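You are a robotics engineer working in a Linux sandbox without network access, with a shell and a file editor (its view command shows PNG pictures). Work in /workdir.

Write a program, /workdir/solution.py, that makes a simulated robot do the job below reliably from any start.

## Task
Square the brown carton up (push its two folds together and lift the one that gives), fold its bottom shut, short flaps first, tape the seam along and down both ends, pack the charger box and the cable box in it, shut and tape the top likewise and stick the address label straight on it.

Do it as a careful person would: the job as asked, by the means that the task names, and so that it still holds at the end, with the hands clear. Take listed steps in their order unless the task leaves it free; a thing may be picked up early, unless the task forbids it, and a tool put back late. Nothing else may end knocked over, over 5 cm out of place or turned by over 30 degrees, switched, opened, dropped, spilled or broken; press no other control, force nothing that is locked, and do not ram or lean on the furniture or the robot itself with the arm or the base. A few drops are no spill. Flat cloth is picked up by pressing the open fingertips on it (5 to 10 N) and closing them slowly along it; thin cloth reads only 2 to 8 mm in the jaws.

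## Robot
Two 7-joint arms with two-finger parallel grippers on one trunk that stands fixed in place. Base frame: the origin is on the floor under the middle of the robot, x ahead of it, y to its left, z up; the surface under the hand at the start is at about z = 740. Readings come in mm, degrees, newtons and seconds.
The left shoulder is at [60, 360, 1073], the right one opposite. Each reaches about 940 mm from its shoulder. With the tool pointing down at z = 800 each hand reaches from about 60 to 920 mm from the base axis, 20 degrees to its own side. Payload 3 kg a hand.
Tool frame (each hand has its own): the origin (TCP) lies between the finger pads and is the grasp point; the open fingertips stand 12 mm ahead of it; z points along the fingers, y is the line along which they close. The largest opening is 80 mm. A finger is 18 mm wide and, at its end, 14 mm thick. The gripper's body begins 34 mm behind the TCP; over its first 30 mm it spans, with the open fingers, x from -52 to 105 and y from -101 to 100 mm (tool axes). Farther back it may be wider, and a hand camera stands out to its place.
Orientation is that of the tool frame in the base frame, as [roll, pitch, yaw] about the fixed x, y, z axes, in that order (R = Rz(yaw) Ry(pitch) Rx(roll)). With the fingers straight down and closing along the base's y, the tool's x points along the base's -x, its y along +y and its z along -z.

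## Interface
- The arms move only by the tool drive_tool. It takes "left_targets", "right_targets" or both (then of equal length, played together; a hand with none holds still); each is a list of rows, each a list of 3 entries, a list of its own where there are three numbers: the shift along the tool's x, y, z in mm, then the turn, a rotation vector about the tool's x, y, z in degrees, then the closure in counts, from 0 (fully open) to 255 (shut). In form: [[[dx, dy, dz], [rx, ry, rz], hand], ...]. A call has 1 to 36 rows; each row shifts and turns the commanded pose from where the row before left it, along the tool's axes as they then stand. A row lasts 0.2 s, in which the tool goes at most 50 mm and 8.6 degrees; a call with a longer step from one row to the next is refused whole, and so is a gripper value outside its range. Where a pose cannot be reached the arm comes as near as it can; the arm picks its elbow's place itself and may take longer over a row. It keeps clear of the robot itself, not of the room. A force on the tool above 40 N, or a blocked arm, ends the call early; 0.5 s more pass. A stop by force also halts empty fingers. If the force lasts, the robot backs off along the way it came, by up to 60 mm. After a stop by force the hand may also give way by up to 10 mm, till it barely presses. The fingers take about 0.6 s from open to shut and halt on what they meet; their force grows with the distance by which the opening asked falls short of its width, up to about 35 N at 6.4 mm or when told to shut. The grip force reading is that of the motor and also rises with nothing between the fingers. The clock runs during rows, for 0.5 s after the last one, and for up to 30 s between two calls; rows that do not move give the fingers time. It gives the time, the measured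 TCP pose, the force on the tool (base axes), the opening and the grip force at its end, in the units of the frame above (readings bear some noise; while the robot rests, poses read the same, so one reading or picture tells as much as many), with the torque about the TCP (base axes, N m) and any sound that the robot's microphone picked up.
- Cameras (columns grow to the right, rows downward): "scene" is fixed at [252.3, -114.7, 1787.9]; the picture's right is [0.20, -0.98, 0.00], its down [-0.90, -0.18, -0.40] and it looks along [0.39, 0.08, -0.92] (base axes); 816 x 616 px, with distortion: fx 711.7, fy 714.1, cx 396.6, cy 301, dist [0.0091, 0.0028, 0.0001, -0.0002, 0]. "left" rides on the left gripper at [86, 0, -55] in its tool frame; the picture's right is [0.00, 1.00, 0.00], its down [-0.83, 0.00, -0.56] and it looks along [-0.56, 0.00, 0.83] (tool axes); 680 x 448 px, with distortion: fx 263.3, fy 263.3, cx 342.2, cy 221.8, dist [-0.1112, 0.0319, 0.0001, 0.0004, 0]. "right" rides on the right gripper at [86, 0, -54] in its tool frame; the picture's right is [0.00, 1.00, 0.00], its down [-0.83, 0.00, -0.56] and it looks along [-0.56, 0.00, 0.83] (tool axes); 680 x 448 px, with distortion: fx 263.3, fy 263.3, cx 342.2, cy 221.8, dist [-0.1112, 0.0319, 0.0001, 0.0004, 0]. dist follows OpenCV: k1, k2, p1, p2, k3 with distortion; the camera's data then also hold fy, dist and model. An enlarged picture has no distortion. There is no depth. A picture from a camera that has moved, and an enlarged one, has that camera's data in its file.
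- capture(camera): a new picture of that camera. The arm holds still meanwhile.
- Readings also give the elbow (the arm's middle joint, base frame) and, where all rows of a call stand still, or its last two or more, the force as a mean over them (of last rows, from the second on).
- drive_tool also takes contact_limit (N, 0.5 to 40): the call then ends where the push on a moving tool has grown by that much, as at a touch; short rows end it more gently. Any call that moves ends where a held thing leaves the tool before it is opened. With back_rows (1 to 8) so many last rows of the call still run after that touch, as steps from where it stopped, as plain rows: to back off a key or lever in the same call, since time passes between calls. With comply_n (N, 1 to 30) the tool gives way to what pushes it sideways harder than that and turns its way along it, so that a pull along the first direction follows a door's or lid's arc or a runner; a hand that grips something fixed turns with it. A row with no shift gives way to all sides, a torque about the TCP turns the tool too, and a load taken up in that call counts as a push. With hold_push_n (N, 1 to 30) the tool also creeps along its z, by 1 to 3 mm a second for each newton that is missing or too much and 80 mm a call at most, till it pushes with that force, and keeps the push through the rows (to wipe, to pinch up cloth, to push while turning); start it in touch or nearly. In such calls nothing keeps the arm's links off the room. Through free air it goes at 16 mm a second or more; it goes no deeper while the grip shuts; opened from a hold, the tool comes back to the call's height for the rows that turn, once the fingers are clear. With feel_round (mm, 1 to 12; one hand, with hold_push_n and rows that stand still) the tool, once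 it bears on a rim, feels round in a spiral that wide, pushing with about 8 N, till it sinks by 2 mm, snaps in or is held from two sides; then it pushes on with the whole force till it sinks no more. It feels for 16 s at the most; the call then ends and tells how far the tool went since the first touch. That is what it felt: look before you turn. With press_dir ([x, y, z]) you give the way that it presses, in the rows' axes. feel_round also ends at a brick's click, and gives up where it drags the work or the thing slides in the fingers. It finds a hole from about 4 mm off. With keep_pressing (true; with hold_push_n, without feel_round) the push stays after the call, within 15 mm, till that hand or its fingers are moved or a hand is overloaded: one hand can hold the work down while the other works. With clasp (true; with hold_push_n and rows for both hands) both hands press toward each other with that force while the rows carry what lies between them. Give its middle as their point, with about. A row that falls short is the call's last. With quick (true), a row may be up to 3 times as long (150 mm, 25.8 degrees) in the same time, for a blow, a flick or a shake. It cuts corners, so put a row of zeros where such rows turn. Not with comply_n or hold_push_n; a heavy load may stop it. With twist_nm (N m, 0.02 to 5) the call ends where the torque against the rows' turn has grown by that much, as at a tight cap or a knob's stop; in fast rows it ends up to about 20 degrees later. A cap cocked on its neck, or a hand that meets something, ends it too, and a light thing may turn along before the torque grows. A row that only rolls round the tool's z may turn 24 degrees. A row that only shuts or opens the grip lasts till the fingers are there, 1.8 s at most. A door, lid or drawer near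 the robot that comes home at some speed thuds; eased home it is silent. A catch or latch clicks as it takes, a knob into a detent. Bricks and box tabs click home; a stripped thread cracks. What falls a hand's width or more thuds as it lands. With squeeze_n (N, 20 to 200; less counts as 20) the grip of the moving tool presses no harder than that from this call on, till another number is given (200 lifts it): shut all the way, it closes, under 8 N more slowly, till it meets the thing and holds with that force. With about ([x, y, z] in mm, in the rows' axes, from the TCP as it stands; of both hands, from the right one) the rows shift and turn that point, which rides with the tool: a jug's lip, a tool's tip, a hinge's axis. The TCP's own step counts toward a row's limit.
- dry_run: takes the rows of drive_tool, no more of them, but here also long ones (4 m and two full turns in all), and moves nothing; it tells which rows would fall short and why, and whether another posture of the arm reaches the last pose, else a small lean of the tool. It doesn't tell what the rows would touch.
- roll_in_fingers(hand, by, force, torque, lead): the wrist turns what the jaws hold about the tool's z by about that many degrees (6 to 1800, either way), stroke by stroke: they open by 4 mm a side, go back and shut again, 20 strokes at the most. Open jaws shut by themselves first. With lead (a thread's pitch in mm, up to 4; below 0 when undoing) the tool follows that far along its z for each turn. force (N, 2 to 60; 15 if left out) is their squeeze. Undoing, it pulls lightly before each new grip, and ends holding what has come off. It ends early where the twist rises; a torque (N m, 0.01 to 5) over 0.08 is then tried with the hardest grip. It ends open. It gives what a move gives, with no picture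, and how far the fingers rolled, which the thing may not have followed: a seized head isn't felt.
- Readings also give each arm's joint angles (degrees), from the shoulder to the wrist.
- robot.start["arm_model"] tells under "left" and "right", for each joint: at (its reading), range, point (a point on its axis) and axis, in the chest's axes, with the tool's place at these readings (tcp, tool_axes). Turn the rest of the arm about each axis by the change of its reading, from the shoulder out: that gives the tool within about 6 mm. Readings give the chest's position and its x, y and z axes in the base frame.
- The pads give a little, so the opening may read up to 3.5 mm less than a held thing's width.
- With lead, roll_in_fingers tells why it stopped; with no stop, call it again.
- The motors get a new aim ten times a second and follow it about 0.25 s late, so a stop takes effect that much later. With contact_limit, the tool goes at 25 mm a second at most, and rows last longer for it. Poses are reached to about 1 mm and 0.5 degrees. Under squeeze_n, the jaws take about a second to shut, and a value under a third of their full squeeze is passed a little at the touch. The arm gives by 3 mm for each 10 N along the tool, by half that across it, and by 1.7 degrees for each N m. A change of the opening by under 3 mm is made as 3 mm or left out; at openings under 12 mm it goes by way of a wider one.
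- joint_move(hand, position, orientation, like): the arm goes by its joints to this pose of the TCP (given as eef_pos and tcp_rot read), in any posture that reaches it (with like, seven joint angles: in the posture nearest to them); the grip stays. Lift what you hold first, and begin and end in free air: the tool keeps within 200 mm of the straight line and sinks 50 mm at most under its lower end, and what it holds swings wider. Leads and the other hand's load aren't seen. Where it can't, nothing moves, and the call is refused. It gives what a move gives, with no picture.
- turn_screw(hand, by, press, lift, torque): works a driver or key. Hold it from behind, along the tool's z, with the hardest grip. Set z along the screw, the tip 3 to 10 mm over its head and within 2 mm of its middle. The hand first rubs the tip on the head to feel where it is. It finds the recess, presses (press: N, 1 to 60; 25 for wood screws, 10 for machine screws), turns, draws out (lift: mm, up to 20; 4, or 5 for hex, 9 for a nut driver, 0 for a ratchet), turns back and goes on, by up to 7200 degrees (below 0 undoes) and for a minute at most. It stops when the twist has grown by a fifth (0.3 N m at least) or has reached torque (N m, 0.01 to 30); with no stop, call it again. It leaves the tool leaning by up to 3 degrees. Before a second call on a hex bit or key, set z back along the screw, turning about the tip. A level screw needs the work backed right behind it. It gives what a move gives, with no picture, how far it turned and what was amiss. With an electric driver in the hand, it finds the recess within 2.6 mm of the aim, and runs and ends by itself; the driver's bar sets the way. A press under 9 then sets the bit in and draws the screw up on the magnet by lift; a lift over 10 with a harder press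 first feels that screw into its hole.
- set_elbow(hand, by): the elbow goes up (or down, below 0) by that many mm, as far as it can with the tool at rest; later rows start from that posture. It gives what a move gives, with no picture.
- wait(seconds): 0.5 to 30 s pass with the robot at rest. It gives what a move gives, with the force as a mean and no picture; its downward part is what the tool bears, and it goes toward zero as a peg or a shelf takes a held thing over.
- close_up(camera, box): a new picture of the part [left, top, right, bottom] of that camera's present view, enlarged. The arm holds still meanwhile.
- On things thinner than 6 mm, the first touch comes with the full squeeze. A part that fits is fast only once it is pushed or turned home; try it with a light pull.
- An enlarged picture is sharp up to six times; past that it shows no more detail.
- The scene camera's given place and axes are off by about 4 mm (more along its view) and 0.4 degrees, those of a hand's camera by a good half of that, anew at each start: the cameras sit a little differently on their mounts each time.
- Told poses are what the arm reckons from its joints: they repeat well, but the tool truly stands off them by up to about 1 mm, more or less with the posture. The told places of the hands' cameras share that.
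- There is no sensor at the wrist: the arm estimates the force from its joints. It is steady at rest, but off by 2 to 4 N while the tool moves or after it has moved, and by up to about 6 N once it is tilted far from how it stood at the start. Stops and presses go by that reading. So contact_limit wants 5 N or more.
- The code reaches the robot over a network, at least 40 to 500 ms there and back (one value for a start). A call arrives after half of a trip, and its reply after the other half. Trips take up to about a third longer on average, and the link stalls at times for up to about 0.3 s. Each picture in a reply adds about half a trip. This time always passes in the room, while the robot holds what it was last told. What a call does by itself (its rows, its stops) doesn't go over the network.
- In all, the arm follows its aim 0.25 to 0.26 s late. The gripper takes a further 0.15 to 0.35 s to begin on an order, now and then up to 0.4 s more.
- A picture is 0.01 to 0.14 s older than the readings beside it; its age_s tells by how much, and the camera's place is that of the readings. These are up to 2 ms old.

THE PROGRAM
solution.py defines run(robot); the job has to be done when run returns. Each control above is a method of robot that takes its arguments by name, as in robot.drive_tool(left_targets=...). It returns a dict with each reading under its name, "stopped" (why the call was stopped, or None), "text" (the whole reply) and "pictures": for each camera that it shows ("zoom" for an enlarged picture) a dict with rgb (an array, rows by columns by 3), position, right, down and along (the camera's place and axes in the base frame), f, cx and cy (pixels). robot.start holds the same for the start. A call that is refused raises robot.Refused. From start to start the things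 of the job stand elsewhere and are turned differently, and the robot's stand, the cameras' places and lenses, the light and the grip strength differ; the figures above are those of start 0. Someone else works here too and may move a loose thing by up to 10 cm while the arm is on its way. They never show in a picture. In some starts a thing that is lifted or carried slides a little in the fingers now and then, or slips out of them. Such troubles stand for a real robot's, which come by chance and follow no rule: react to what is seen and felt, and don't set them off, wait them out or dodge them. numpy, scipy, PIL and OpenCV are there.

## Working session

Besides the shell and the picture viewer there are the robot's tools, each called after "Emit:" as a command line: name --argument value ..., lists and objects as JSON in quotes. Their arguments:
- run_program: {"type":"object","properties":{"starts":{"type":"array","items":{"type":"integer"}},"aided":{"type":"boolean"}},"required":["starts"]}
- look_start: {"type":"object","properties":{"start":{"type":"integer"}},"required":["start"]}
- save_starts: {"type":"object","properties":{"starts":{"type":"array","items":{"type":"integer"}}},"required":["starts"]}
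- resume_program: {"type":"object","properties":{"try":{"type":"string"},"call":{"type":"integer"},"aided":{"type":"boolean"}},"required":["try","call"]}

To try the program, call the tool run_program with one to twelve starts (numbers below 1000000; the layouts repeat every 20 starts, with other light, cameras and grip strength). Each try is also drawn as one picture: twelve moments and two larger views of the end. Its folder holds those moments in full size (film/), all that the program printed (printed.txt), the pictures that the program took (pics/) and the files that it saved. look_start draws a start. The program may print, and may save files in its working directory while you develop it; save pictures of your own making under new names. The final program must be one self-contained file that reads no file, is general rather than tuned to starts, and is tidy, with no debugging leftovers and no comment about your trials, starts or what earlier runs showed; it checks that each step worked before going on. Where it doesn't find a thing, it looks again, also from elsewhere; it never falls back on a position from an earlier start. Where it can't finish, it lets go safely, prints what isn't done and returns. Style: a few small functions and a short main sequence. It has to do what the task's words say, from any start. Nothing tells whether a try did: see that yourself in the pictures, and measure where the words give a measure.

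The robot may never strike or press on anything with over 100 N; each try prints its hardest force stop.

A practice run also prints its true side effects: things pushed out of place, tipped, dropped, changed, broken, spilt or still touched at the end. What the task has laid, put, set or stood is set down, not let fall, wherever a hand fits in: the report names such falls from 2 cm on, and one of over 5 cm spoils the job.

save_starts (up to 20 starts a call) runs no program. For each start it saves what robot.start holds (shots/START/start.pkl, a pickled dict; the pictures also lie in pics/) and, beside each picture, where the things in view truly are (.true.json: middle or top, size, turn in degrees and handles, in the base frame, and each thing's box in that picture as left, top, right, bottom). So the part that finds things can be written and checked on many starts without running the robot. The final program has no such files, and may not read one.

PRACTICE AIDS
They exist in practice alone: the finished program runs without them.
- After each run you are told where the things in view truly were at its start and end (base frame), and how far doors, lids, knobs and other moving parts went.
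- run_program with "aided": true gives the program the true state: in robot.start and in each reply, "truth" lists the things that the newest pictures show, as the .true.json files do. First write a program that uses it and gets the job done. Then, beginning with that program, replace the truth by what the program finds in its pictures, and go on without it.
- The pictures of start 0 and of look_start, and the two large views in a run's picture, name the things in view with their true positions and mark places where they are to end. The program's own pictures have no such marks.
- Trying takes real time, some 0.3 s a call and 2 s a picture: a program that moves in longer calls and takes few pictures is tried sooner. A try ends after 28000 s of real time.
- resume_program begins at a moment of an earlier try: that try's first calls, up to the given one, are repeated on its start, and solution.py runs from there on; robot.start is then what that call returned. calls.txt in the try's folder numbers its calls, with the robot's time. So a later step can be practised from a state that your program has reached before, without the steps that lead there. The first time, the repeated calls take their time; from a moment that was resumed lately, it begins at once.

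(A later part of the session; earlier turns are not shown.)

```bash
cd /workdir/dev; sed -n 1,330p p/3_steps.py
```

```text
# ---------------------------------------------------------------- the two small boxes

def pick_box(arms, hand, name, box, offset, pitch, depth):
    """Takes a box `depth` under its top and `offset` along it, and lifts it. The camera is on its u side."""
    _, width, height = box_size(name, box)
    grasp = tool_pose(box.at(offset, 0, height - depth), box.u * sin(pitch) - Z * cos(pitch), box.u)
    arms.fly(gap=min(80, width + 24), **{hand: shifted(grasp, 100 * Z)})
    if arms.lower(hand, grasp, 50) > 2:
        raise Hitch(f'the fingers do not get round the {name} box')
    confirm(arms, [hand], name, box)
    arms.jaws(hand, 0)
    arms.put_back[hand] = lambda: set_box_down(arms, hand, grasp)
    if abs(arms.opening(hand) - width) > 6:
        raise Hitch(f'the {name} box is not in the jaws')
    arms.move(step=25, **{hand: shifted(grasp, 90 * Z)})
    return grasp


def set_box_down(arms, hand, pose, above=90.0):
    arms.fly(**{hand: shifted(pose, above * Z)})
    if arms.lower(hand, pose, 30) > 25:
        raise Hitch('something is in the way of the box')
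    arms.jaws(hand, arms.opening(hand) + 17)
    arms.move(step=30, **{hand: shifted(pose, above * Z)})


def lay_box_flat(arms, hand, name, box, spot):
    """Takes a box that stands on end, stands it aslant and lets it pivot in the jaws till it lies at the spot."""
    thickness, _, length = box_size(name, box)
    pick_box(arms, hand, name, box.facing(180), 0, -30, 16)
    edge = spot.at(length / 2)
    first, *path = [tool_pose(edge + spin(spot.v, -angle) @ (thickness / 2 * spot.u + (length - 16) * Z), -Z, spot.u)
                    for angle in range(30, 91, 4)]
    arms.fly(**{hand: shifted(first, 80 * Z)})
    arms.lower(hand, first)
    arms.move(rest=1, **{hand: path})
    arms.jaws(hand, 80)
    arms.move(step=30, **{hand: shifted(path[-1], 110 * Z)})


def grasp_room(box, offset, label):
    """How far the hand's body and camera would stay from the label feeder at this grasp."""
    points = [box.at(offset + side, across) for side in (-19, 19) for across in (-101, -60, 60, 101)]
    points += [box.at(offset + 107), box.at(offset - 52)]
    local = np.array([[(p - label.at(14)) @ label.u, (p - label.at(14)) @ label.v] for p in points])
    return (np.abs(local) - [72, 60]).max(axis=1).min()


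def park_box(arms, seen):
    """Moves a box that is still in the way to the left, to the spot that the other one leaves free."""
    choices = [(name, other, spot) for name, other in itertools.permutations(BOXES) for spot in PARKING
               if not any(seen[name].facing(180).is_at(place, 15, 15) for place in PARKING)]
    if not choices:
        return
    name, _, spot = max(choices, key=lambda choice: seen[choice[1]].distance(choice[2]))
    hand = 'left' if reach('left', seen[name].at()) < 780 else 'right'
    if hand == 'right':
        arms.fly(left=(HOME['left'] + 260 * Y, DOWN))
    box = seen[name] = locate(arms, hand, name, seen[name])
    grasps = [(box.turned(flip), offset) for flip in (0, 180) for offset in (0, -15, 15, -30, 30)]
    box, offset = max(grasps, key=lambda grasp: min(grasp_room(*grasp, seen['label']), 25)
                      - abs(grasp[1]) / 10 - 12 * grasp[0].u[0])
    if box.shape == ON_END:
        lay_box_flat(arms, hand, name, box, spot)
    else:
        grasp = pick_box(arms, hand, name, box, offset, 0, 6)
        set_box_down(arms, hand, tool_pose(spot.at(offset, 0, grasp[0][2] - TABLE), -Z, spot.u))
    arms.home('right')
    seen[name] = locate(arms, 'left', name, spot)
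    if not seen[name].facing(180).is_at(spot, 15, 15):
        raise Hitch(f'the {name} box is not where it was set down')
    arms.home('left')


def pack_box(arms, seen, name, on=None):
    """Lays a box crosswise in the carton, on its floor or on the other box.

    The hand's body stays above the rim, so a box that has to go deeper is held by one
    end, slanting, and is let go when its other end is down.
    """
    floor = TOP_UP - SHORT_HINGE + CARD / 2 + (box_size(on, seen[on])[2] if on else 0)
    carton = seen['carton'] = locate(arms, 'left', 'open', seen['carton'], TOP_UP)
    if snap(arms, 'left').has_inside(name, seen[name], carton, floor):
        return
    box = seen[name] = locate(arms, 'left', name, seen[name]).facing(180)
    if box.shape == ON_END:
        spot = max(PARKING, key=seen['cable'].distance) if name == 'charger' else min(PARKING, key=box.distance)
        lay_box_flat(arms, 'left', name, box, spot)
        box = seen[name] = locate(arms, 'left', name, spot).facing(180)
    length, _, height = box_size(name, box)
    level = max(floor + height + 2, TOP_UP + SHORT_HINGE - 33)
    lever = length / 2 + 22 if on else length - 10
    slant = next(a for a in range(60) if lever * sin(a) + (height + 2) * cos(a) >= level - floor - 0.01)
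    grasp = pick_box(arms, 'left', name, box, length / 2 - lever, slant + 6, -1)
    arms.move(left=shifted(grasp, 240 * Z))
    set_box_down(arms, 'left', tool_pose(carton.at(0, -10, level), carton.v * sin(6) - Z * cos(6), carton.v), 200)
    if not snap(arms, 'left').has_inside(name, box, carton, floor):
        raise Hitch(f'the {name} box is not in the carton')


# ---------------------------------------------------------------- squaring and turning the carton

def bear_down(arms, hand, force, free=0.0):
    """Lowers a hand in small steps till it presses with about that force, and tells by how much."""
    depth = 0.0
    while arms.lift(hand) - free < force - 3:
        step = min(4, 0.28 * (force + free - arms.lift(hand)))
        depth += step
        if depth > 28:
            raise Hitch('there is nothing to press on')
        arms.move(rest=2, **{hand: shifted(arms.aim[hand], -step * Z)})
    return depth


def close_in(arms, pairs, kind, carton, middle=0.0):
    """Brings both hands up to the carton by feel, and looks whether it is still there."""
    arms.both(pairs, step=10, contact_limit=12)
    confirm(arms, HANDS, kind, carton, middle)


def slide_path(place, goal, point, camera):
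    """The poses of a hand that holds a thing from above, shifts it to the goal and turns it there.

    The hand's camera points `camera` degrees off the thing's long way, or the opposite way.
    """
    turn = np.clip(wrap(goal.yaw - place.yaw), -90, 90)
    halfway = place.yaw + turn / 2
    camera = 255 + wrap(halfway + camera - 255, 180) - halfway
    places = [place] + [Place(goal.x, goal.y, place.yaw + part) for part in np.linspace(0, turn, 2 + int(abs(turn) / 8))]
    return [tool_pose(spot.at(*point), -Z, heading(spot.yaw + camera)) for spot in places]


def drag(arms, carton, goal, top=7.0, camera=90):
    """Slides the carton over the table under the right hand's open fingertips."""
    start, *path = slide_path(carton, goal, (0, 0, top + 12), camera)
    arms.fly(right=shifted(start, 110 * Z), gap=80)
    arms.move(right=shifted(start, 45 * Z), step=30, rest=1)
    free = arms.lift('right')
    arms.move(right=[shifted(start, height * Z) for height in (25, 12, 5, 0)], rest=1)
    depth = bear_down(arms, 'right', 14, free)
    arms.move(right=[shifted(pose, -depth * Z) for pose in path], step=15, turn=4, rest=1)
    arms.move(right=shifted(path[-1], 110 * Z))


def bring(arms, seen, name, kind, goal, slide):
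    """Slides the flat carton or the tape gun till it lies at the goal."""
    for _ in range(7):
        place = seen[name] = locate(arms, 'right', kind, seen[name])
        if place.is_at(goal, 15, 6) and place.shape != ON_EDGE:
            return place
        slide(arms, place, goal)
        seen[name] = goal
    raise Hitch(f'the {name} does not follow the fingers')


def check_cameras(arms, seen):
    flat = bring(arms, seen, 'carton', 'flat', FLAT_STATION, drag)
    arms.home('right')
    calibrate(arms, 'left', flat)
    arms.home('left')
    calibrate(arms, 'right', flat)


def square_up(arms, seen):
    """Pushes the two folds together and lifts the right one, far past square, so that it stays."""
    tube = seen['carton'].shape and locate(arms, 'right', 'tube', seen['carton'])
    if not tube or tube.shape[0] < 10:
        seen['carton'] = seen['carton'].shaped()
        flat = bring(arms, seen, 'carton', 'flat', FLAT_STATION, drag)
        tube = Place(*flat.at(-70)[:2], flat.yaw, 2)
    seen['carton'] = tube
    u, edge, first = tube.u, (-9, 0, 12), tube.shape[0]

    def opened(angle, off=0.0, up=0.0):
        """The right hand follows its fold; the left leans back from the rising wall and then gives way."""
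        tilt = np.interp(angle, [25, 45], [2, 30])
        push = np.interp(angle, [8, 25, 45, 78, 100, 112], [11, 3, 4, 2, -38, -170]) - off
        rise = np.interp(angle, [20, 35, 82, 95, 112], [1.6, 3, 3, 40, 100]) + 18 * sin(tilt)
        left = tool_pose(tube.at(push - HALF_LENGTH, 0, rise + up), u * sin(tilt) - Z * cos(tilt), -u, edge)
        push = np.interp(angle, [8, 25, 45, 65, 80, 100, 125], [11, 6, 4, 3.5, 5, 5, 2]) - off
        return left, shifted(on_fold(angle, push), up * Z)

    def on_fold(angle, push):
        hinge = tube.at(HALF_LENGTH, 0, CARD + np.interp(angle, [2, 12], [0.8, 0]))
        return tool_pose(hinge + (2 * HALF_WIDTH - push) * (u * cos(angle) + Z * sin(angle)), -Z, u, edge)

    left, right = opened(first, 23, 120)
    arms.fly(left=left, right=right, gap=50)
    close_in(arms, [opened(first, 23)], 'tube', tube)
    arms.both([opened(first)], step=3, rest=1)
    angles = np.interp(np.arange(1, 41), [0, 8, 16, 24, 32, 40], [2, 16, 45, 80, 110, 133])
    for part in np.split(angles, [24]):
        arms.both([opened(max(angle, first)) for angle in part])
    arms.robot.wait(seconds=8)
    arms.move(right=[on_fold(angle, np.interp(angle, [90, 120], [-4, 0])) for angle in np.linspace(130, 78, 14)])
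    arms.both([(shifted(arms.aim['left'], 160 * Z), shifted(arms.aim['right'], 70 * u + 110 * Z))])
    arms.home('left')
    tube = seen['carton'] = locate(arms, 'right', 'tube', tube)
    if abs(tube.shape[0] - 90) > 15:
        raise Hitch('the carton does not stay square')


def tip_over(arms, seen, after, start, end, axis, half, outline, rolls, leans, skew=0.0):
    """Clasps the carton between the fingertips of both hands and turns it about `axis`, to stand at `after`.

    The clasp goes from `start` to above `end`. `outline` holds the carton's corners as seen
    from the clasp; `rolls` and `leans` are the hands' first and last roll and lean.
    """
    def clasp(point, part, gap):
        turn = spin(axis, part * (rolls[1] - rolls[0]))
        lean = np.interp(part, [0, 1], leans)
        turn = turn @ spin(np.cross(axis, Z), skew)
        camera = turn @ spin(axis, rolls[0]) @ Z
        return [tool_pose(point + side * axis * (half + gap + 9 * abs(sin(lean))),
                          -side * turn @ axis * cos(lean) - camera * sin(lean), camera, (0, 0, 12))
                for side in (1, -1)]

    def carried(part, lift):
        point = start + (end - start) * part
        point[2] = TABLE + lift - min((spin(axis, part * (rolls[1] - rolls[0])) @ c)[2] for c in outline)
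        return point

    left, right = clasp(start + 130 * Z, 0, 60)
    arms.fly(left=left, right=right, gap=50)
    close_in(arms, [clasp(start, 0, 40), clasp(start, 0, 12)], 'tube' if seen['carton'].shape else 'shut',
             seen['carton'], BOTTOM_UP)
    arms.both([clasp(start, 0, -6)], step=4, rest=1)
    turning = [clasp(carried(part, 8), part, -6) for part in np.linspace(0, 1, 1 + (rolls[1] - rolls[0]) // 5)]
    arms.both(turning[:-7])
    seen['carton'] = after  # from here on it would land that way up
    arms.both(turning[-7:])
    arms.both([clasp(carried(1, -1), 1, -6)], step=4, rest=1)
    arms.both([clasp(carried(1, -1), 1, 12)], step=6)
    arms.both([clasp(carried(1, 50), 1, 30), clasp(carried(1, 170), 1, 80)])
    arms.home()


def stand_bottom_up(arms, seen):
    if len(seen['carton'].shape) == 1:
        tube = seen['carton'] = locate(arms, 'right', 'tube', seen['carton'])
        skew = 90 - tube.shape[0]
        grip = tube.at(97 * sin(skew) / cos(skew), -15, 100)
        outline = [tube.v * (along + 15) + Z * (up - 100) for along in (-122, 122) for up in (0, 143)]
        middle = FLAP_STATION.at() + CLEAR_OF_FEEDER
        middle += tube.u * ((grip - middle) @ tube.u)
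        tip_over(arms, seen, Place(*middle[:2], tube.yaw + 180, 0, 0), grip, middle + 28 * tube.v,
                 -tube.u, HALF_LENGTH + CARD, outline, (-30, 60), (15, 5), skew)
    seen['carton'] = locate(arms, 'left', 'open', seen['carton'], BOTTOM_UP)


def turn_over(arms, seen):
    if not seen['carton'].shape:
        carton = seen['carton'] = locate(arms, 'left', 'shut', seen['carton'], BOTTOM_UP)
        outline = [carton.u * along + Z * (up - 105) for along in (-103, 103) for up in (0, BOTTOM_UP + TOP_UP)]
        middle = carton.at() + CLEAR_OF_FEEDER
        tip_over(arms, seen, Place(*middle[:2], carton.yaw, 0, 0), carton.at(up=105), middle,
                 carton.v, HALF_WIDTH + CARD, outline, (-180, 0), (-15, 15))
    seen['carton'] = locate(arms, 'left', 'open', seen['carton'], TOP_UP)


# ---------------------------------------------------------------- flaps

def on_flap(hinge, out, angle, radius, off=0.0):
    """A point `off` outside a flap's inner face; the flap's angle is 0 upright and 90 shut."""
    return hinge + radius * (Z * cos(angle) - out * sin(angle)) + off * (out * cos(angle) + Z * sin(angle))


def fingertip(point, out, tilt, edge):
    """The pose of a hand that leans outward by `tilt`, with an edge of its fingertips on `point`."""
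    return tool_pose(point, -out * sin(tilt) - Z * cos(tilt), out * cos(tilt) - Z * sin(tilt), (edge, 0, 12))


def hinges(carton, middle, long):
    """For the left hand and the right: the middle of its flap's hinge, and the way out from there."""
    out, half, up = (carton.v, HALF_WIDTH, LONG_HINGE) if long else (carton.u, HALF_LENGTH, SHORT_HINGE)
    return [(carton.at(up=middle + up) + side * half * out, side * out) for side in (1, -1)]


def spread_flaps(arms, seen, middle, long):
    """Bends two opposite flaps outward, so that they stay out of the way."""
    carton, far = seen['carton'], -95 if long else -60

    def pair(angle, radius, tilt, off):
        return [fingertip(on_flap(hinge, out, angle, radius, off), out, tilt, 9)
                for hinge, out in hinges(carton, middle, long)]

    left, right = pair(0, 150, 35, 40)
    arms.fly(left=left, right=right, gap=0)
    close_in(arms, [pair(0, 100, 35, -15), pair(0, 50, 35, -22)], 'open', carton, middle)
    arms.both([pair(angle, 50, np.interp(angle, [-90, -20], [5, 35]), np.interp(angle, [-30, 0], [0, -15]))
               for angle in np.linspace(0, far, 9)[1:]] + [pair(far + 35, 60, 5, -5), pair(-30, 170, 5, 0)])
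    arms.home()
    expected = carton.shaped(far / 2, 0) if long else carton.shaped(carton.shape[0], far / 2)
    carton = seen['carton'] = locate(arms, 'left', 'open', expected, middle)
    if carton.shape[0 if long else 1] > far / 4:
        raise Hitch('the flaps do not stay open')


def fold_short_flaps(arms, seen, middle):
    """Folds the short flaps in, far past shut, so that they stay shut."""
    carton = seen['carton'] = locate(arms, 'left', 'open', seen['carton'], middle)
    first = min(carton.shape[1], 0) - 12

    def pair(angle, lift=0.0):
        def point(hinge, out):
            if angle < 0:
                return on_flap(hinge, out, angle, FLAP, CARD) - 20 * Z
            return on_flap(hinge, out, angle, np.interp(angle, [80, 100], [50, 32]), CARD)
        return [fingertip(point(hinge, out) + lift * Z, out, np.interp(angle, [90, 140], [10, 0]),
                          np.interp(angle, [75, 85], [-9, 9])) for hinge, out in hinges(carton, middle, False)]

    left, right = pair(first, 90)
    arms.fly(left=left, right=right, gap=0)
    close_in(arms, [pair(first)], 'open', carton, middle)
    arms.both([pair(angle) for angle in np.r_[np.arange(first + 9, 165, 9.3), 168]], rest=13)
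    arms.both([pair(150), pair(120), pair(90, 5), pair(30, 90)])
    arms.home()
    seen['carton'] = locate(arms, 'left', 'open', carton.shaped(carton.shape[0], 90), middle)
    if seen['carton'].shape[1] < 30:
        raise Hitch('the short flaps do not stay shut')


def swing(arms, seen, middle, goal):
    """Pinches a spread long flap with the right hand and slides the carton round to `goal`."""
    carton = seen['carton'] = locate(arms, 'left', 'open', seen['carton'], middle)
    arms.home('left')
    hinge, out = hinges(carton, middle, True)[1]
    point = on_flap(hinge, out, carton.shape[0], 54, CARD / 2)
```

```bash
cd /workdir/dev; sed -n 331,660p p/3_steps.py
```

```text
    up = on_flap(0, out, carton.shape[0], 1)
    grasp = tool_pose(point, -up, -carton.u)
    arms.fly(right=tool_pose(point + 120 * Z, -Z, -carton.u), gap=50)
    arms.move(right=[shifted(grasp, 30 * up + 8 * Z), grasp], step=10, contact_limit=12)
    confirm(arms, ['right'], 'open', carton, middle)
    arms.jaws('right', 0)
    if not 1 < arms.opening('right') < 7:
        raise Hitch('the flap is not in the jaws')
    turn = wrap(goal.yaw - carton.yaw)
    arms.move(rest=1, right=[(carton.at(up=1) + (goal.at() - carton.at()) * part
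                              + spin(Z, turn * part) @ (point - carton.at()), spin(Z, turn * part) @ grasp[1])
                             for part in np.linspace(0, 1, 14)[1:]])
    arms.jaws('right', 50)
    point, axes = arms.aim['right']
    arms.move(right=(point - 30 * axes[:, 2] + 8 * Z, axes))
    arms.fly(right=tool_pose(point + 120 * Z, -Z, axes[:, 0]))
    arms.home('right')
    seen['carton'] = locate(arms, 'left', 'open', Place(goal.x, goal.y, goal.yaw, *carton.shape), middle)
    if not seen['carton'].is_at(goal, 22, 8):
        raise Hitch('the carton did not follow the hand')


def on_top(carton, middle, along, across, up, side=1):
    """The pose of a fingertip on the shut flaps, the hand leaning far out to its side."""
    return fingertip(carton.at(along, across, middle + TOP_UP + up), side * carton.v, 55, 9)


def fold_long_flaps(arms, seen, middle):
    """Shuts the long flaps and leaves the left hand pressing on the seam."""
    carton = seen['carton']
    first = min(carton.shape[0], 20) - 12

    def pair(angle, gap=0.0, lift=0.0):
        poses = []
        for (hinge, out), last in zip(hinges(carton, middle, True), (48, 34)):
            hinge = hinge + HOLD * carton.u
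            point = (on_flap(hinge, out, angle, FLAP, CARD) - 20 * Z if angle < 0 else
                     on_flap(hinge, out, angle, np.interp(angle, [0, 40, 90], [51, 49, last]), CARD))
            poses.append(fingertip(point + gap * out + lift * Z, out, np.interp(angle, [0, 80], [0, 55]),
                                   np.interp(angle, [40, 65], [-9, 9])))
        return poses

    left, right = pair(first, 15, 100)
    arms.fly(left=left, right=right, gap=0)
    close_in(arms, [pair(first, 15)], 'open', carton, middle)
    seen['carton'] = carton.shaped(50, 90)
    arms.both([pair(angle) for angle in np.linspace(first, 92, 16)])
    arms.move(left=[on_top(carton, middle, HOLD, across, up) for across, up in ((22, 2), (-6, 2), (-6, -7))],
              right=on_top(carton, middle, HOLD, -36, -3, -1), step=8, rest=1)
    arms.move(right=[on_top(carton, middle, HOLD, -50, 20, -1), on_top(carton, middle, HOLD, -140, 130, -1)])
    bear_down(arms, 'left', 21)
    arms.home('right')


# ---------------------------------------------------------------- tape

def gun_grasp(gun, up=0.0):
    return tool_pose(gun.at(*GUN_GRIP) + up * Z, -Z, -gun.u)


def gun_rising(angle):
    """The hand's pose as the gun stands up on its nose: held level, it would sag in the jaws."""
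    nose, turn = GUN_STATION.at(*GUN_NOSE), spin(heading(GUN_STATION.yaw + 25), angle)
    point, axes = gun_grasp(GUN_STATION, 2)
    return nose + turn @ (point - nose), turn @ axes


def grip_gun(arms, gun, grasp, squeeze, width=22):
    arms.fly(right=shifted(grasp, 150 * Z), gap=min(width + 48, 80))
    if arms.lower('right', grasp, 60) > 2:
        raise Hitch('the fingers do not get round the tape gun')
    if gun.shape != ON_EDGE:
        confirm(arms, ['right'], 'gun', gun)
    arms.jaws('right', 0, squeeze_n=squeeze)
    arms.put_back['right'] = lambda: None
    if abs(arms.opening('right') - width) > 4 + width / 20:
        arms.jaws('right', 80)
        raise Hitch('the tape gun is not in the jaws')


def take_gun(arms, seen):
    """Grips the lying gun. Where it lay is kept as its "gun rest" for as long as it is away from there."""
    gun = seen['gun'] = locate(arms, 'right', 'gun', seen['gun'])
    if gun.tipped():
        raise Hitch('the tape gun does not lie the right way up')
    grip_gun(arms, gun, gun_grasp(gun), 30)
    seen.setdefault('gun rest', gun)
    arms.put_back['right'] = lambda: lower_gun(arms, seen)
    return gun


def raise_gun(arms, seen):
    """Takes the gun, stands it up and tells how far it has sagged in the jaws, in degrees."""
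    gun = take_gun(arms, seen)
    level = handle_angle(arms)
    arms.move(right=[gun_grasp(gun, 2), gun_grasp(GUN_STATION, 2)], step=20, turn=5)
    seen['gun'] = GUN_STATION
    arms.move(right=[gun_rising(angle) for angle in range(5, 71, 5)] + [shifted(gun_rising(70), 35 * Z)], step=25)
    return handle_angle(arms) - level


def lower_gun(arms, seen):
    arms.move(right=shifted(gun_rising(70), 45 * Z), step=35, turn=6)
    arms.move(right=[shifted(gun_rising(70), 25 * Z), shifted(gun_rising(66), 8 * Z)]
              + [gun_rising(angle) for angle in range(60, -1, -5)], step=25)
    return_gun(arms, seen)


def return_gun(arms, seen):
    """Slides the held gun back to where it lay."""
    rest = seen['gun rest']
    arms.move(right=[gun_grasp(rest, 2), gun_grasp(rest)], step=20, turn=5)
    arms.jaws('right', 70)
    arms.move(right=gun_grasp(rest, 150))
    confirm(arms, ['right'], 'gun', rest)
    seen['gun'] = seen.pop('gun rest')
    arms.home('right')


def slide_gun(arms, gun, goal):
    """Slides the gun by its handle, or by its roll where it stands on edge or the handle is too far off."""
    if gun.shape == ON_EDGE:
        return tip_gun(arms, gun, goal)
    if gun.at(-90)[0] > 690:
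        return drag(arms, Place(*gun.at(38)[:2], 0), goal, 56, 0)
    start, *path = slide_path(gun, goal, (-90, GUN_GRIP[1] * (-1 if gun.tipped() else 1), GUN_GRIP[2]), 0)
    grip_gun(arms, gun, start, 30)
    arms.move(right=[shifted(pose, 2 * Z) for pose in path], step=20, turn=5)
    arms.jaws('right', 70)
    arms.move(right=shifted(path[-1], 150 * Z))


def tip_gun(arms, gun, goal):
    """Takes a gun that stands on edge by its roll, slides it to the goal and tips it on to its side."""
    grasp = tool_pose(gun.at(-15, 0, 95), -Z, gun.facing(180).u)
    grip_gun(arms, gun, grasp, 30, 53)
    point, axes = shifted(grasp, goal.at() - gun.at() + 25 * gun.v)
    edge = goal.at()
    arms.move(right=[shifted(grasp, 2 * Z), (point + 2 * Z, axes)], step=20)
    arms.move(right=[(edge + spin(gun.u, angle) @ (point - edge), spin(gun.u, angle) @ axes)
                     for angle in range(0, 56, 5)])
    arms.jaws('right', 80)
    point, axes = arms.aim['right']
    arms.move(right=[(point - 35 * axes[:, 2], axes), (point - 50 * axes[:, 2] + 120 * Z, axes)], step=15)


def flip_gun(arms, gun):
    """Lifts the upside-down gun lightly by the end of its handle, so that it swings nose down, and lays it over."""
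    length = 278.0
    nose = gun.at(length - 128, -GUN_GRIP[1], 0)

    def swung(angle, pull, lean, way):
        """The hand's pose when the gun stands on its nose at that angle, with the camera toward the nose or away."""
        point = nose + gun.u * (pull - length * cos(angle)) + Z * (length * sin(angle) + GUN_GRIP[2] * cos(angle))
        return tool_pose(point, gun.u * sin(lean) - Z * cos(lean), way * gun.u)

    grip_gun(arms, gun, swung(0, 0, 0, 1), 20)
    arms.move(right=[swung(angle, -angle / 2, 0, 1) for angle in range(5, 76, 5)], step=25)
    arms.move(right=shifted(swung(90, -100, 0, 1), 30 * Z), step=20)
    arms.fly(right=shifted(swung(90, -60, 0, -1), 30 * Z))
    arms.move(right=shifted(swung(90, -60, 50, -1), 30 * Z), turn=5)
    arms.move(right=[swung(angle, np.interp(angle, [0, 60, 85], [-30, 10, -10]), angle * 50 / 85, -1)
                     for angle in range(85, -1, -5)], step=20, rest=1)
    arms.jaws('right', 70)
    arms.move(right=shifted(arms.aim['right'], 150 * Z))


def recover_gun(arms, seen, middle):
    """Gets a gun that has slipped out of the hand back to where it lay, the right way up."""
    gun = look(arms, 'right', 'gun', Place(620, -280, 0), farther=200)
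    if not gun or gun.distance(seen['carton']) < 290:
        slide_carton(arms, seen, middle, SIDING)
        arms.home('left')
    seen['gun'] = gun or GUN_STATION
    gun = bring(arms, seen, 'gun', 'gun', GUN_STATION, slide_gun)
    if gun.tipped():
        flip_gun(arms, gun)
    take_gun(arms, seen)
    return_gun(arms, seen)


def slide_carton(arms, seen, middle, goal):
    """Drags the carton by its shut or half shut flaps, unless it stands at the goal already."""
    for _ in range(4):
        kind = 'open' if seen['carton'].shape else 'shut'
        carton = seen['carton'] = locate(arms, 'left', kind, seen['carton'], middle)
        if carton.is_at(goal, 27, 10):
            return carton
        if carton.shape and carton.shape[0] < 0:
            swing(arms, seen, middle, goal)
            continue
        arms.home('left')
        drag(arms, carton, goal, middle + TOP_UP, 0)
        arms.home('right')
        seen['carton'] = goal.shaped(*carton.shape)
    raise Hitch('the carton does not follow the fingers')


def roller_pose(carton, top, along, down, face, tilt, gap=0.0, wind=0.0):
    """The hand's pose that sets the gun's roller `gap` off the carton.

    `face` is the angle of the surface's normal: 0 on the far wall, 90 on top, 180 on the
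    near wall. `tilt` is the angle from the way of travel along the top up to the gun's handle.
    Turning the hand on by `wind` pries the jaws apart, which presses the roller on like a spring.
    """
    normal = carton.u * cos(face) + Z * sin(face)
    roller = carton.at(along, 0, top - down) + normal * (ROLLER_RADIUS + gap)
    point, axes = tool_pose(roller, carton.v, Z * sin(tilt) - carton.u * cos(tilt), ROLLER)
    return point, spin(carton.v, wind) @ axes


def lay_tape(arms, carton, middle, sag):
    """Rolls one strip up the far wall, along the seam and down the near wall, and cuts it."""
    top, end = middle + TOP_UP - 0.5, HALF_LENGTH + CARD
    far, upright, near, wind, low = 114, 92, 33, 11, top - 45
    track = Place(*carton.at(0, ROLLER[0] * sin(sag))[:2], carton.yaw)

    def roll(*poses, step=10, aside=itertools.repeat(0)):
        arms.move(right=[shifted(roller_pose(track, top, *pose), -off * track.v) for pose, off in zip(poses, aside)],
                  step=step, turn=6, rest=2)

    def hold(*spots):
        arms.move(left=[on_top(carton, middle, *spot) for spot in spots], step=15, rest=1)
        bear_down(arms, 'left', 23)

    arms.heard = ''
    roll((30, low, 0, 40), (30, low, 0, far), (end, 48, 0, far, 18), (end, 48, 0, far, 18),
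         step=40, aside=(330, 300, 140, 0))
    roll((end, 48, 0, far, -2), (end, 48, 0, far, -2, wind), (end, 14, 0, far, -2, wind), step=6)
    if 'rip' not in arms.heard:
        raise Hitch('the tape does not stick')
    roll((end, 14, 0, far, 0), (end, 10, 0, far, 6), (end, 0, 45, 108, 14), (end - 12, 0, 90, upright, 16))
    free = arms.lift('right')
    roll((end - 12, 0, 90, upright, 4), step=4)
    gap = 4 - bear_down(arms, 'right', 13, free)
    roll((HOLD + 103, 0, 90, upright, gap))
    hold((HOLD, -6, 15), (HOLD, 50, 15), (-10, 52, 12), (-10, 52, -7))
    roll((8 - end, 0, 90, upright, gap))
    roll(*[(8 - end, 0, 90, tilt, gap + 2) for tilt in np.linspace(upright, near, 11)])
    hold((-10, 52, 12), (40, -4, 12), (40, -4, -7))
    roll((-end, 0, 100, near, 4), (-end, 0, 135, near, 10), (-end, 28, 180, near, 8))
    roll((-end, 28, 180, near, -2), (-end, 28, 180, near, -2, -wind), (-end, 57, 180, near, -2, -wind), step=6)
    roll((-end, 57, 180, 55, -2, -wind), (-end, 57, 180, 55, 0))
    roll((-end, 57, 180, 55, 20), (-end, 15, 180, 82, 26), (30, low, 0, 70), step=40, aside=(0, 125, 300))
    arms.move(left=[on_top(carton, middle, 40, -4, 25), on_top(carton, middle, 40, 160, 150)])


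def shut_and_tape(arms, seen, middle):
    """Shuts the long flaps and tapes them while the left hand holds them down, then looks at the tape."""
    if 'gun rest' in seen:
        recover_gun(arms, seen, middle)
    carton = slide_carton(arms, seen, middle, TAPE_STATION)
    if carton.shape:
        fold_long_flaps(arms, seen, middle)
        sag = raise_gun(arms, seen)
        if abs(sag) > 9:
            raise Hitch('the tape gun has slipped in the jaws')
        bear_down(arms, 'left', 21)
        lay_tape(arms, carton, middle, max(sag, 0))
        seen['carton'] = carton.shaped()
        lower_gun(arms, seen)
        carton = seen['carton'] = locate(arms, 'left', 'shut', seen['carton'], middle)
    if tape_gaps(arms, carton, middle):
        seen['carton'] = carton.shaped(90, 90)
        raise Hitch('the tape does not cover the seam and both ends')
    arms.home('left')


# ---------------------------------------------------------------- label

def pick_label(arms, seen):
    """Pinches the end that stands out from the feeder, bending it up about its crease."""
    label = seen['label'] = locate(arms, 'left', 'label', seen['label'])
    fingers = label.u * cos(40) - Z * sin(40)
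    crease = label.at(LABEL_TAB - LABEL_LENGTH / 2, 0, FEEDER_HEIGHT + 1)
    grasp = tool_pose(crease - 32 * fingers, fingers, label.v)
    back = shifted(grasp, -25 * label.u)
    arms.fly(left=shifted(back, 130 * Z), gap=66)
    arms.move(left=shifted(back, 30 * Z))
    arms.move(left=[back, grasp], step=10)
    arms.jaws('left', 0)
    arms.move(left=[shifted(grasp, 25 * Z - 15 * label.u), shifted(grasp, 170 * Z - 50 * label.u)], step=15)


def stick_label(arms, seen):
    """Lays the label along the seam while the right hand holds the carton, and presses it down."""
    carton, top = slide_carton(arms, seen, TOP_UP, LABEL_STATION), 2 * TOP_UP
    arms.home('left')
    arms.fly(right=on_top(carton, TOP_UP, 70, -70, 90, -1), gap=0)
    arms.move(right=[on_top(carton, TOP_UP, 70, -55, up, -1) for up in (15, 5)], step=10, contact_limit=12)
    arms.move(right=on_top(carton, TOP_UP, 70, -55, -4, -1))
    arms.fly(left=view_pose('left', carton.at(0, 150, top), 400))
    confirm(arms, HANDS, 'shut', carton, TOP_UP)
    pick_label(arms, seen)

    def lay(along, up, slope):
        fingers = carton.u * cos(slope) - Z * sin(slope)
        return tool_pose(carton.at(along - LABEL_LENGTH / 2, ASIDE, top + up) - 32 * fingers, fingers, carton.v)

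    arms.fly(left=lay(66, 130, 42), step=30)
    arms.move(left=lay(66, 70, 42), step=20, rest=2)
    arms.move(left=[lay(64, 55, 44), lay(48, 30, 55), lay(38, 0, 62)], step=5, rest=2)
    arms.jaws('left', 14)
    arms.move(left=[lay(14, 3, 62), lay(0, 3, 62)], step=4)
    arms.move(left=lay(0, 60, 62))
    arms.move(right=[on_top(carton, TOP_UP, 70, -60, 25, -1), on_top(carton, TOP_UP, 70, -170, 150, -1)])

    def press(along, up):
        return tool_pose(carton.at(along, ASIDE, top + up), -Z, -carton.u, (0, 0, 12))

    arms.fly(left=press(45, 40), gap=36)
    arms.move(left=[press(along, up) for along in (45, 22, 0, -22, -45) for up in (10, 1, -3.5, -3.5, 10)], step=12)
    arms.move(left=press(-45, 150))
    arms.home('right')


def check_label(arms, seen):
    carton = seen['carton'] = locate(arms, 'left', 'shut', seen['carton'], TOP_UP)
    label = locate(arms, 'left', 'label', carton, 2 * TOP_UP - FEEDER_HEIGHT)
    arms.home('left')
    if label.distance(carton) > 45 or abs(wrap(label.yaw - carton.yaw, 180)) > 8:
        raise Hitch('the label does not lie straight on the carton')
```

```bash
cd /workdir/dev; cat p/4_main.py p/5_dev.py build.sh res.sh lg.sh ed.py; cat mock.py
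```

```text
# ---------------------------------------------------------------- the job

def attempt(arms, step, *details):
    """Does a step and tells whether it worked; after a hitch the hands draw back and it starts over."""
    for _ in range(5):
        try:
            step(arms, *details)
            return True
        except (Hitch, arms.robot.Refused) as hitch:
            print(f'{step.__name__}: {hitch}')
            arms.withdraw()
    return False


JOB = [
    ('finding the things', survey),
    ('moving one box out of the way', park_box),
    ('moving the other box out of the way', park_box),
    ('setting up the cameras', check_cameras),
    ('squaring the carton', square_up),
    ('standing it bottom up', stand_bottom_up),
    ('opening the long bottom flaps', spread_flaps, BOTTOM_UP, True),
    ('folding the short bottom flaps', fold_short_flaps, BOTTOM_UP),
    ('turning it for the tape', swing, BOTTOM_UP, TAPE_STATION),
    ('shutting and taping the bottom', shut_and_tape, BOTTOM_UP),
    ('turning the carton over', turn_over),
    ('opening the long top flaps', spread_flaps, TOP_UP, True),
    ('turning it for packing', swing, TOP_UP, FLAP_STATION),
    ('opening the short top flaps', spread_flaps, TOP_UP, False),
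    ('packing the charger box', pack_box, 'charger'),
    ('packing the cable box', pack_box, 'cable', 'charger'),
    ('folding the short top flaps', fold_short_flaps, TOP_UP),
    ('turning it for the tape again', swing, TOP_UP, TAPE_STATION),
    ('shutting and taping the top', shut_and_tape, TOP_UP),
    ('sticking the label on', stick_label),
    ('checking the label', check_label)]


def run(robot):
    arms, seen = Arms(robot), {}
    for number, (_, step, *details) in enumerate(JOB):
        if not attempt(arms, step, seen, *details):
            print('Not done: ' + ', '.join(name for name, *_ in JOB[number:]) + '.')
            return
    print('The carton is packed, taped and labelled.')


# ---- DEV
import pickle, sys, traceback
LOG = open('log.txt', 'w')
def log(*a): print(*a, file=LOG, flush=True)
def num(arms): return arms.robot._n - 1 + BASE
TRUTH = {}
def track(arms, r):
    for t in r.get('truth') or []:
        if isinstance(t, dict) and t.get('name') in ('charger box', 'cable box', 'red tape gun', 'address label', 'brown carton') and 'centre' in t:
            p = np.array(t['centre']); old = TRUTH.get(t['name'])
            if old is None or np.linalg.norm(p - old[0]) > (3 if 'carton' in t['name'] else 12) or abs(wrap(t.get('yaw', 0) - old[1])) > (2 if 'carton' in t['name'] else 8):
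                log('   truth', t['name'], p.round().tolist(), t.get('yaw'), {k: v for k, v in t.items() if k in ('tilt',)} or ''); TRUTH[t['name']] = p, t.get('yaw', 0)
def snap(arms, hand, close=False):
    r = arms.robot.capture(camera=hand); picture = r['pictures'][hand]; track(arms, r)
    arms.shot = dict(pic=picture, offset=arms.pose(hand)[1] @ arms.camera_offset[hand], truth=r.get('truth'), tone=arms.table_tone[hand] if close else None)
    if not close: pickle.dump(arms.shot, open(f'look_{num(arms):03d}.pkl', 'wb'))
    view = View(picture, arms.shot['offset'], arms.shot['tone']); arms.table_tone[hand] = view.tone; view.shot = arms.shot
    return view
def confirm(arms, hands, kind, place, middle=0.0):
    views = [snap(arms, hand, close=True) for hand in hands]
    nearby = [place.moved(far * heading(way)) for far in (30, 60, 90) for way in range(0, 360, 30)]
    here, *elsewhere = (sum(view.support(kind, spot, middle) for view in views) for spot in [place] + nearby)
    who = [f.name for f in traceback.extract_stack() if f.name not in ('close_in', 'confirm', 'grip_gun')][-1]
    pickle.dump(dict(shots=[v.shot for v in views], kind=kind, place=(place.x, place.y, place.yaw, *place.shape), middle=middle, who=who), open(f'conf_{num(arms):03d}.pkl', 'wb'))
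    log(f'?{num(arms)} confirm {who} {kind} {here} {max(elsewhere)} ratio {here / max(1, *elsewhere):.2f}')
    if here <= LIMIT * max(0, *elsewhere):
        raise Hitch(f'the "{kind}" thing is no longer where it was')
LIMIT = 0.9
def _match(self, kind, place, middle=0.0):
    drawn = self.draw(place, outline(kind, place, middle)) > 127
    return max(((drawn & (blob > 0)).sum() / (drawn | (blob > 0)).sum() for blob in self.blobs(KINDS[kind][0])), default=0)
def look(arms, hand, kind, guess, middle=0.0, farther=0.0, side=0):
    _, up, distance, slant = KINDS[kind]
    with suppress(OutOfReach):
        arms.fly(**{hand: view_pose(hand, guess.at(up=up + middle), distance + farther, slant, side)})
    v = snap(arms, hand); p = v.find(kind, guess, middle) or (v.gun_on_edge() if kind == 'gun' else None); n = num(arms)
    pickle.dump(dict(arms.shot, kind=kind, shape=guess.shape, yaw=guess.yaw, middle=middle, found=p and (p.x, p.y, p.yaw, *p.shape)), open(f'look_{n:03d}.pkl', 'wb'))
    log(f"@{n} t{arms.reply['clock']:.0f} {hand[0]} {kind}", 'NONE' if not p else ','.join(f'{a:.0f}' for a in (p.x, p.y, wrap(p.yaw), *p.shape)) + f' iou {_match(v, kind, p, middle):.2f}')
    return p
def logged(f, name):
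    def g(*a, **k):
        r = f(*a, **k); log(' ', name, *[x for x in a if isinstance(x, str)], '->', np.round(r, 2) if isinstance(r, float) else r); return r
    return g
View.has_inside = logged(View.has_inside, 'inside')
tape_gaps, raise_gun, bear_down, Arms.lower = logged(tape_gaps, 'gaps'), logged(raise_gun, 'sag'), logged(bear_down, 'bear'), logged(Arms.lower, 'lower')
_cal = calibrate
def calibrate(arms, hand, flat):
    _cal(arms, hand, flat); log('  cal', hand, arms.camera_offset[hand].round(1))
_withdraw = Arms.withdraw
def withdraw(self):
    e = sys.exc_info()[1]
    log('HITCH', [f'{s.name}:{s.lineno}' for s in traceback.extract_tb(e.__traceback__)][1:4] if e else '', e); _withdraw(self)
Arms.withdraw = withdraw
_drive = Arms.drive
def drive(self, rows, order):
    try:
        return _drive(self, rows, order)
    finally:
        f = [s for s in traceback.extract_stack() if s.name not in ('drive', 'move', 'both', 'fly', 'jaws', 'home', 'roll', 'g', 'lower', 'hold', 'close_in')][-1]
        r = self.reply
        print(f"#{num(self)} t{r['clock']:.0f} {f.name}:{f.lineno}", *[f"{h[0].upper()}{np.round(r[h + '_eef_pos']).astype(int).tolist()} F{np.round(r[h + '_force']).astype(int).tolist()} T{np.round(r[h + '_torque'], 1).tolist()} o{r[h + '_opening']:.1f} g{r[h + '_grip_force']:.0f} q{np.round(r[h + '_joint angles']).astype(int).tolist()}".replace(', ', ',') for h in (HANDS if f.name == 'lay_tape' else rows)],
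              *[l for l in r['text'].split('\n') if l.startswith(('heard', 'stopped')) or 'short by' in l], file=LOG, flush=True)
        track(self, r)
Arms.drive = drive
BASE, STATE, STOP = 0, None, 99
def run(robot):
    arms, first, seen = Arms(robot), 0, {}
    if STATE:
        import base64
        first, seen, aim, arms.gap, arms.camera_offset, extra = pickle.loads(base64.b64decode(STATE))
        seen = {k: Place(*v) for k, v in seen.items()}; arms.aim.update(aim)
        arms.table_tone = extra.get('tone') or {h: snap(arms, h).tone for h in HANDS}
        if extra.get('withdraw'): _withdraw(arms)
    track(arms, robot.start)
    for i, (name, step, *details) in list(enumerate(JOB))[first:STOP + 1]:
        pickle.dump((i, {k: (p.x, p.y, p.yaw, *p.shape) for k, p in seen.items()}, arms.aim, arms.gap, arms.camera_offset, {'tone': arms.table_tone}), open(f'state_{num(arms):03d}.pkl', 'wb'))
        log(f'== {i} {name} @{num(arms)}')
        if i == STOP: break
        if not attempt(arms, step, seen, *details):
            log('GAVE UP', name); print('GAVE UP', name); return
    log('DONE'); print('DONE')
#!/bin/bash
# build.sh [main file] [dev file]
cd /workdir/dev/p
cat 5_dev.py 6_peek.py > 7_all.py
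cat 1_base.py 2_see.py 3_steps.py ${1:-4_main.py} ${2-7_all.py} > /workdir/solution.py
python -m py_compile /workdir/solution.py && wc -l /workdir/solution.py
#!/bin/bash
# res.sh TRYNUMBER CALL [STOP]
/workdir/dev/build.sh
f=$(ls /workdir/runs/$1*/state_$(printf %03d $2).pkl)
echo "BASE, STOP, STATE = $2, ${3:-99}, '$(base64 -w0 $f)'" >> /workdir/solution.py
#!/bin/bash
sed -E 's/ T\[[^]]*\]//g; s/ o[0-9.]+ g[0-9]+//g; s/ q\[[^]]*\]//g' "$@"
B,T,S,M,V=['/workdir/dev/p/'+f for f in ('1_base.py','2_truth.py','3_steps.py','4_main.py','2_see.py')]
def sub(f,a,b,n=1):
    s=open(f).read(); assert a in s,(f,a); assert n==0 or s.count(a)==1,('many',a); open(f,'w').write(s.replace(a,b))
def func(f,name,new):
    import re
    s=open(f).read(); m=re.search(r'^def '+name+r'\(.*?(?=^\S|\Z)',s.replace('def '+name+'(','def '+name+'(',1),re.S|re.M) if 0 else None
    i=s.index('\ndef '+name+'(')+1; j=i+1
    while True:
        j=s.find('\n',j)+1
        if j==0 or j>=len(s): j=len(s); break
        if s[j] not in ' \n': break
    open(f,'w').write(s[:i]+(new.strip('\n')+'\n\n\n' if new.strip() else '')+s[j:])
"""offline reach check: python mock.py layout..."""
import sys,re,json,glob,inspect; sys.path.insert(0,'/workdir/dev')
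import numpy as np, aik, warnings; warnings.simplefilter('ignore')
np.set_printoptions(precision=0,suppress=True,linewidth=200)
src=''.join(open('/workdir/dev/p/'+f).read() for f in ('1_base.py','2_see.py','3_steps.py','4_main.py'))
G={}; exec(compile(src,'sol','exec'),G); Rot=G['Rotation']; Place=G['Place']
import os; M0=float(os.environ.get('M0',12)); F0=float(os.environ.get('F0',10))
def true_place(T,k):
    if k=='flat': t=T['brown carton']; p=np.array(t['centre'][:2])+70*G['heading'](t['yaw'])[:2]; return Place(*p,t['yaw'])
    t=T[{'gun':'red tape gun','label':'address label'}.get(k,k+' box')]; return Place(*t['centre'][:2],t['yaw']+(0 if k=='gun' else 90),*([] if k=='label' else [0]))
G['true_place']=true_place
GUN={2:(757,-575,15),3:(680,-640,-10),6:(680,-550,10),7:(700,-520,5),9:(690,-480,15),10:(600,-520,25),13:(600,-500,15),14:(700,-470,25),15:(720,-440,-12),16:(640,-530,0),18:(716,-436,-3)}
HAND=np.array([[x,y,z] for x in(-19,19) for y in(-101,-50,0,50,101) for z in(-41,-64,-87,-110)]+[[-52,y,z] for y in(-16,16) for z in(-46,-83)]+[[95,y,-49] for y in(-13,13)]+[[107,y,-68] for y in(-13,13)])
class R:
    Refused=KeyError
    def __init__(s,n):
        s.P={'left':(np.array([500.,250,1050]),G['DOWN']),'right':(np.array([550.,-250,1020]),G['DOWN'])}; s.q={h:np.array([5,-10,7,135,3,55,10.]) for h in s.P}; s.t=0; s.log={}; s.open={'left':80,'right':80}
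        T={}
        for f in glob.glob(f'/workdir/shots/{n}/pics/*.true.json'):
            for v in json.load(open(f)).values():
                if isinstance(v,list): T.update({t['name'].replace('brown carton ',''):t for t in v if isinstance(t,dict)})
        if 'red tape gun' not in T: T['red tape gun']=dict(centre=GUN[n][:2],yaw=GUN[n][2])
        if 'brown carton' not in T: t=T['inside']; T['brown carton']=dict(centre=np.array(t.get('centre',t.get('top')))-44*G['heading'](t['yaw']-90),yaw=t['yaw'])
        s.seen={'carton' if k=='flat' else k:G['true_place'](T,k) for k in ('flat','gun','label','charger','cable')}
        s.start=s.rep()
    def rep(s):
        r=dict(clock=s.t,stopped=None,text='')
        st=[f.function for f in inspect.stack(0)]
        for h,(p,M) in s.P.items():
            r[h+'_eef_pos']=p; r[h+'_tcp_rot']=Rot.from_matrix(M).as_euler('xyz',degrees=True); r[h+'_joint angles']=s.q[h]; r[h+'_force']=[0,0,0]; r[h+'_grip_force']=22; r[h+'_torque']=[0,0,0]
            r[h+'_opening']=50 if 'pick_box' in st else 3 if 'swing' in st else 22
        return r
    def joint_move(s,hand,position,orientation,like): s.q[hand]=np.array(like,float); return s.rep()
    def wait(s,seconds): s.t+=seconds; return s.rep()
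    def drive_tool(s,**k):
        st=[f for f in inspect.stack(0) if f.filename=='sol' and f.function not in('drive','move','both','fly','jaws','attempt','run','home','roll','locate','lower','hold')]
        key=(st[-1].function if st else 'run',st[0].lineno if st else 0)
        for h in s.P:
            rows=k.get(h+'_targets',[]); assert len(rows)<=36
            for i,(d,w,g) in enumerate(rows):
                assert np.linalg.norm(d)<=50 and np.linalg.norm(w)<=8.6,(key,d,w)
                p,M=s.P[h]; s.P[h]=p,M=p+M@d,M@Rot.from_rotvec(w,degrees=True).as_matrix()
                if i%2==0 or i==len(rows)-1:
                    q,m,E,W=aik.allik(h,p,M,3); ok=(abs(q[:,4])<150)&(E[:,2]>1050)&(E[:,1]*G['HANDS'][h]>100)&(abs(q[:,0])<130)&(abs(q[:,2])<130)&(abs(q[:,6]-s.q[h][6])<70)
                    if ok.any():
                        j=np.argmax(np.where(ok,np.minimum(m,30)-0.15*abs(q-s.q[h]).max(1),-1e3)); s.q[h]=q[j]; mm=m[ok].max()
                    else: mm=-1
                    pts=p+HAND@M.T; L=s.seen['label']; d=pts-L.at(); d=np.c_[d@L.u,d@L.v,d[:,2]]; fd=min((np.abs(d-[26,0,0])-[59,60,76]).max(1).min(),(np.abs(d-[0,0,75])-[57,38,1]).max(1).min())
                    e=s.log.setdefault(key+(h,),[99,None,999,999,999])
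                    if mm<e[0]: e[0],e[1]=mm,(st[0].lineno if st else 0,p,s.q[h])
                    e[2]=min(e[2],pts[:,2].min()-740); e[3]=min(e[3],fd); e[4]=min(e[4],(765+.65*(pts[:,2]-740)-pts[:,0])[pts[:,1]<100].min(initial=999))
        s.t+=0.2*max(len(v) for v in k.values() if isinstance(v,list))+0.8
        r=s.rep(); r['text']='heard: rip'; return r
def look(arms,hand,kind,guess,middle=0,farther=0,side=0):
    _,up,d,sl=G['KINDS'][kind]; arms.fly(**{hand:G['view_pose'](hand,guess.at(up=up+middle),d+farther,sl,side)})
    st=[f for f in inspect.stack(0)]; fn=[f.function for f in st]
    if kind=='flat' and getattr(arms,'dr',0): return G['FLAT_STATION']
    if kind=='flat': arms.dr=1
    if kind=='tube': return guess.shaped(90)
    if 'spread_flaps' in fn: return Place(guess.x,guess.y,guess.yaw,-45,0 if st[fn.index('spread_flaps')].frame.f_locals['long'] else -28)
    return guess
class Vw:
    n=0
    def match(s,*a): return 1
    def has_inside(s,*a): Vw.n+=1; return Vw.n%2==0
    red=0
    def sample(s,im,p): return np.array([[0.],[1],[0]])
G['snap']=lambda a,h,close=0:Vw(); G['confirm']=lambda *a:0; G['bear_down']=lambda *a:2
G['look']=look; G['handle_angle']=lambda a:0
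def go(n,verbose):
    r=R(n); r.stage=0; G['JOB'][0]=('s',lambda a,seen:seen.update(r.seen))
    t=G['turn_over']
    def to(*a): r.stage=1; return t(*a)
    G['turn_over']=to;  G['run'](r); G['turn_over']=t
    r.start=r.rep(); a=G['Arms'](r); a.home(); G['flip_gun'](a,Place(545,-410,0,90))
    print('layout',n,'time',int(r.t))
    for k,e in r.log.items():
        if verbose or e[0]<M0 or e[3]<F0 or e[4]<0: print(' ',*k,f'm{e[0]:.0f}',*e[1],f'tab{e[2]:.0f} feed{e[3]:.0f} board{e[4]:.0f}')
for n in sys.argv[2:]: go(int(n),sys.argv[1]=='v')
```

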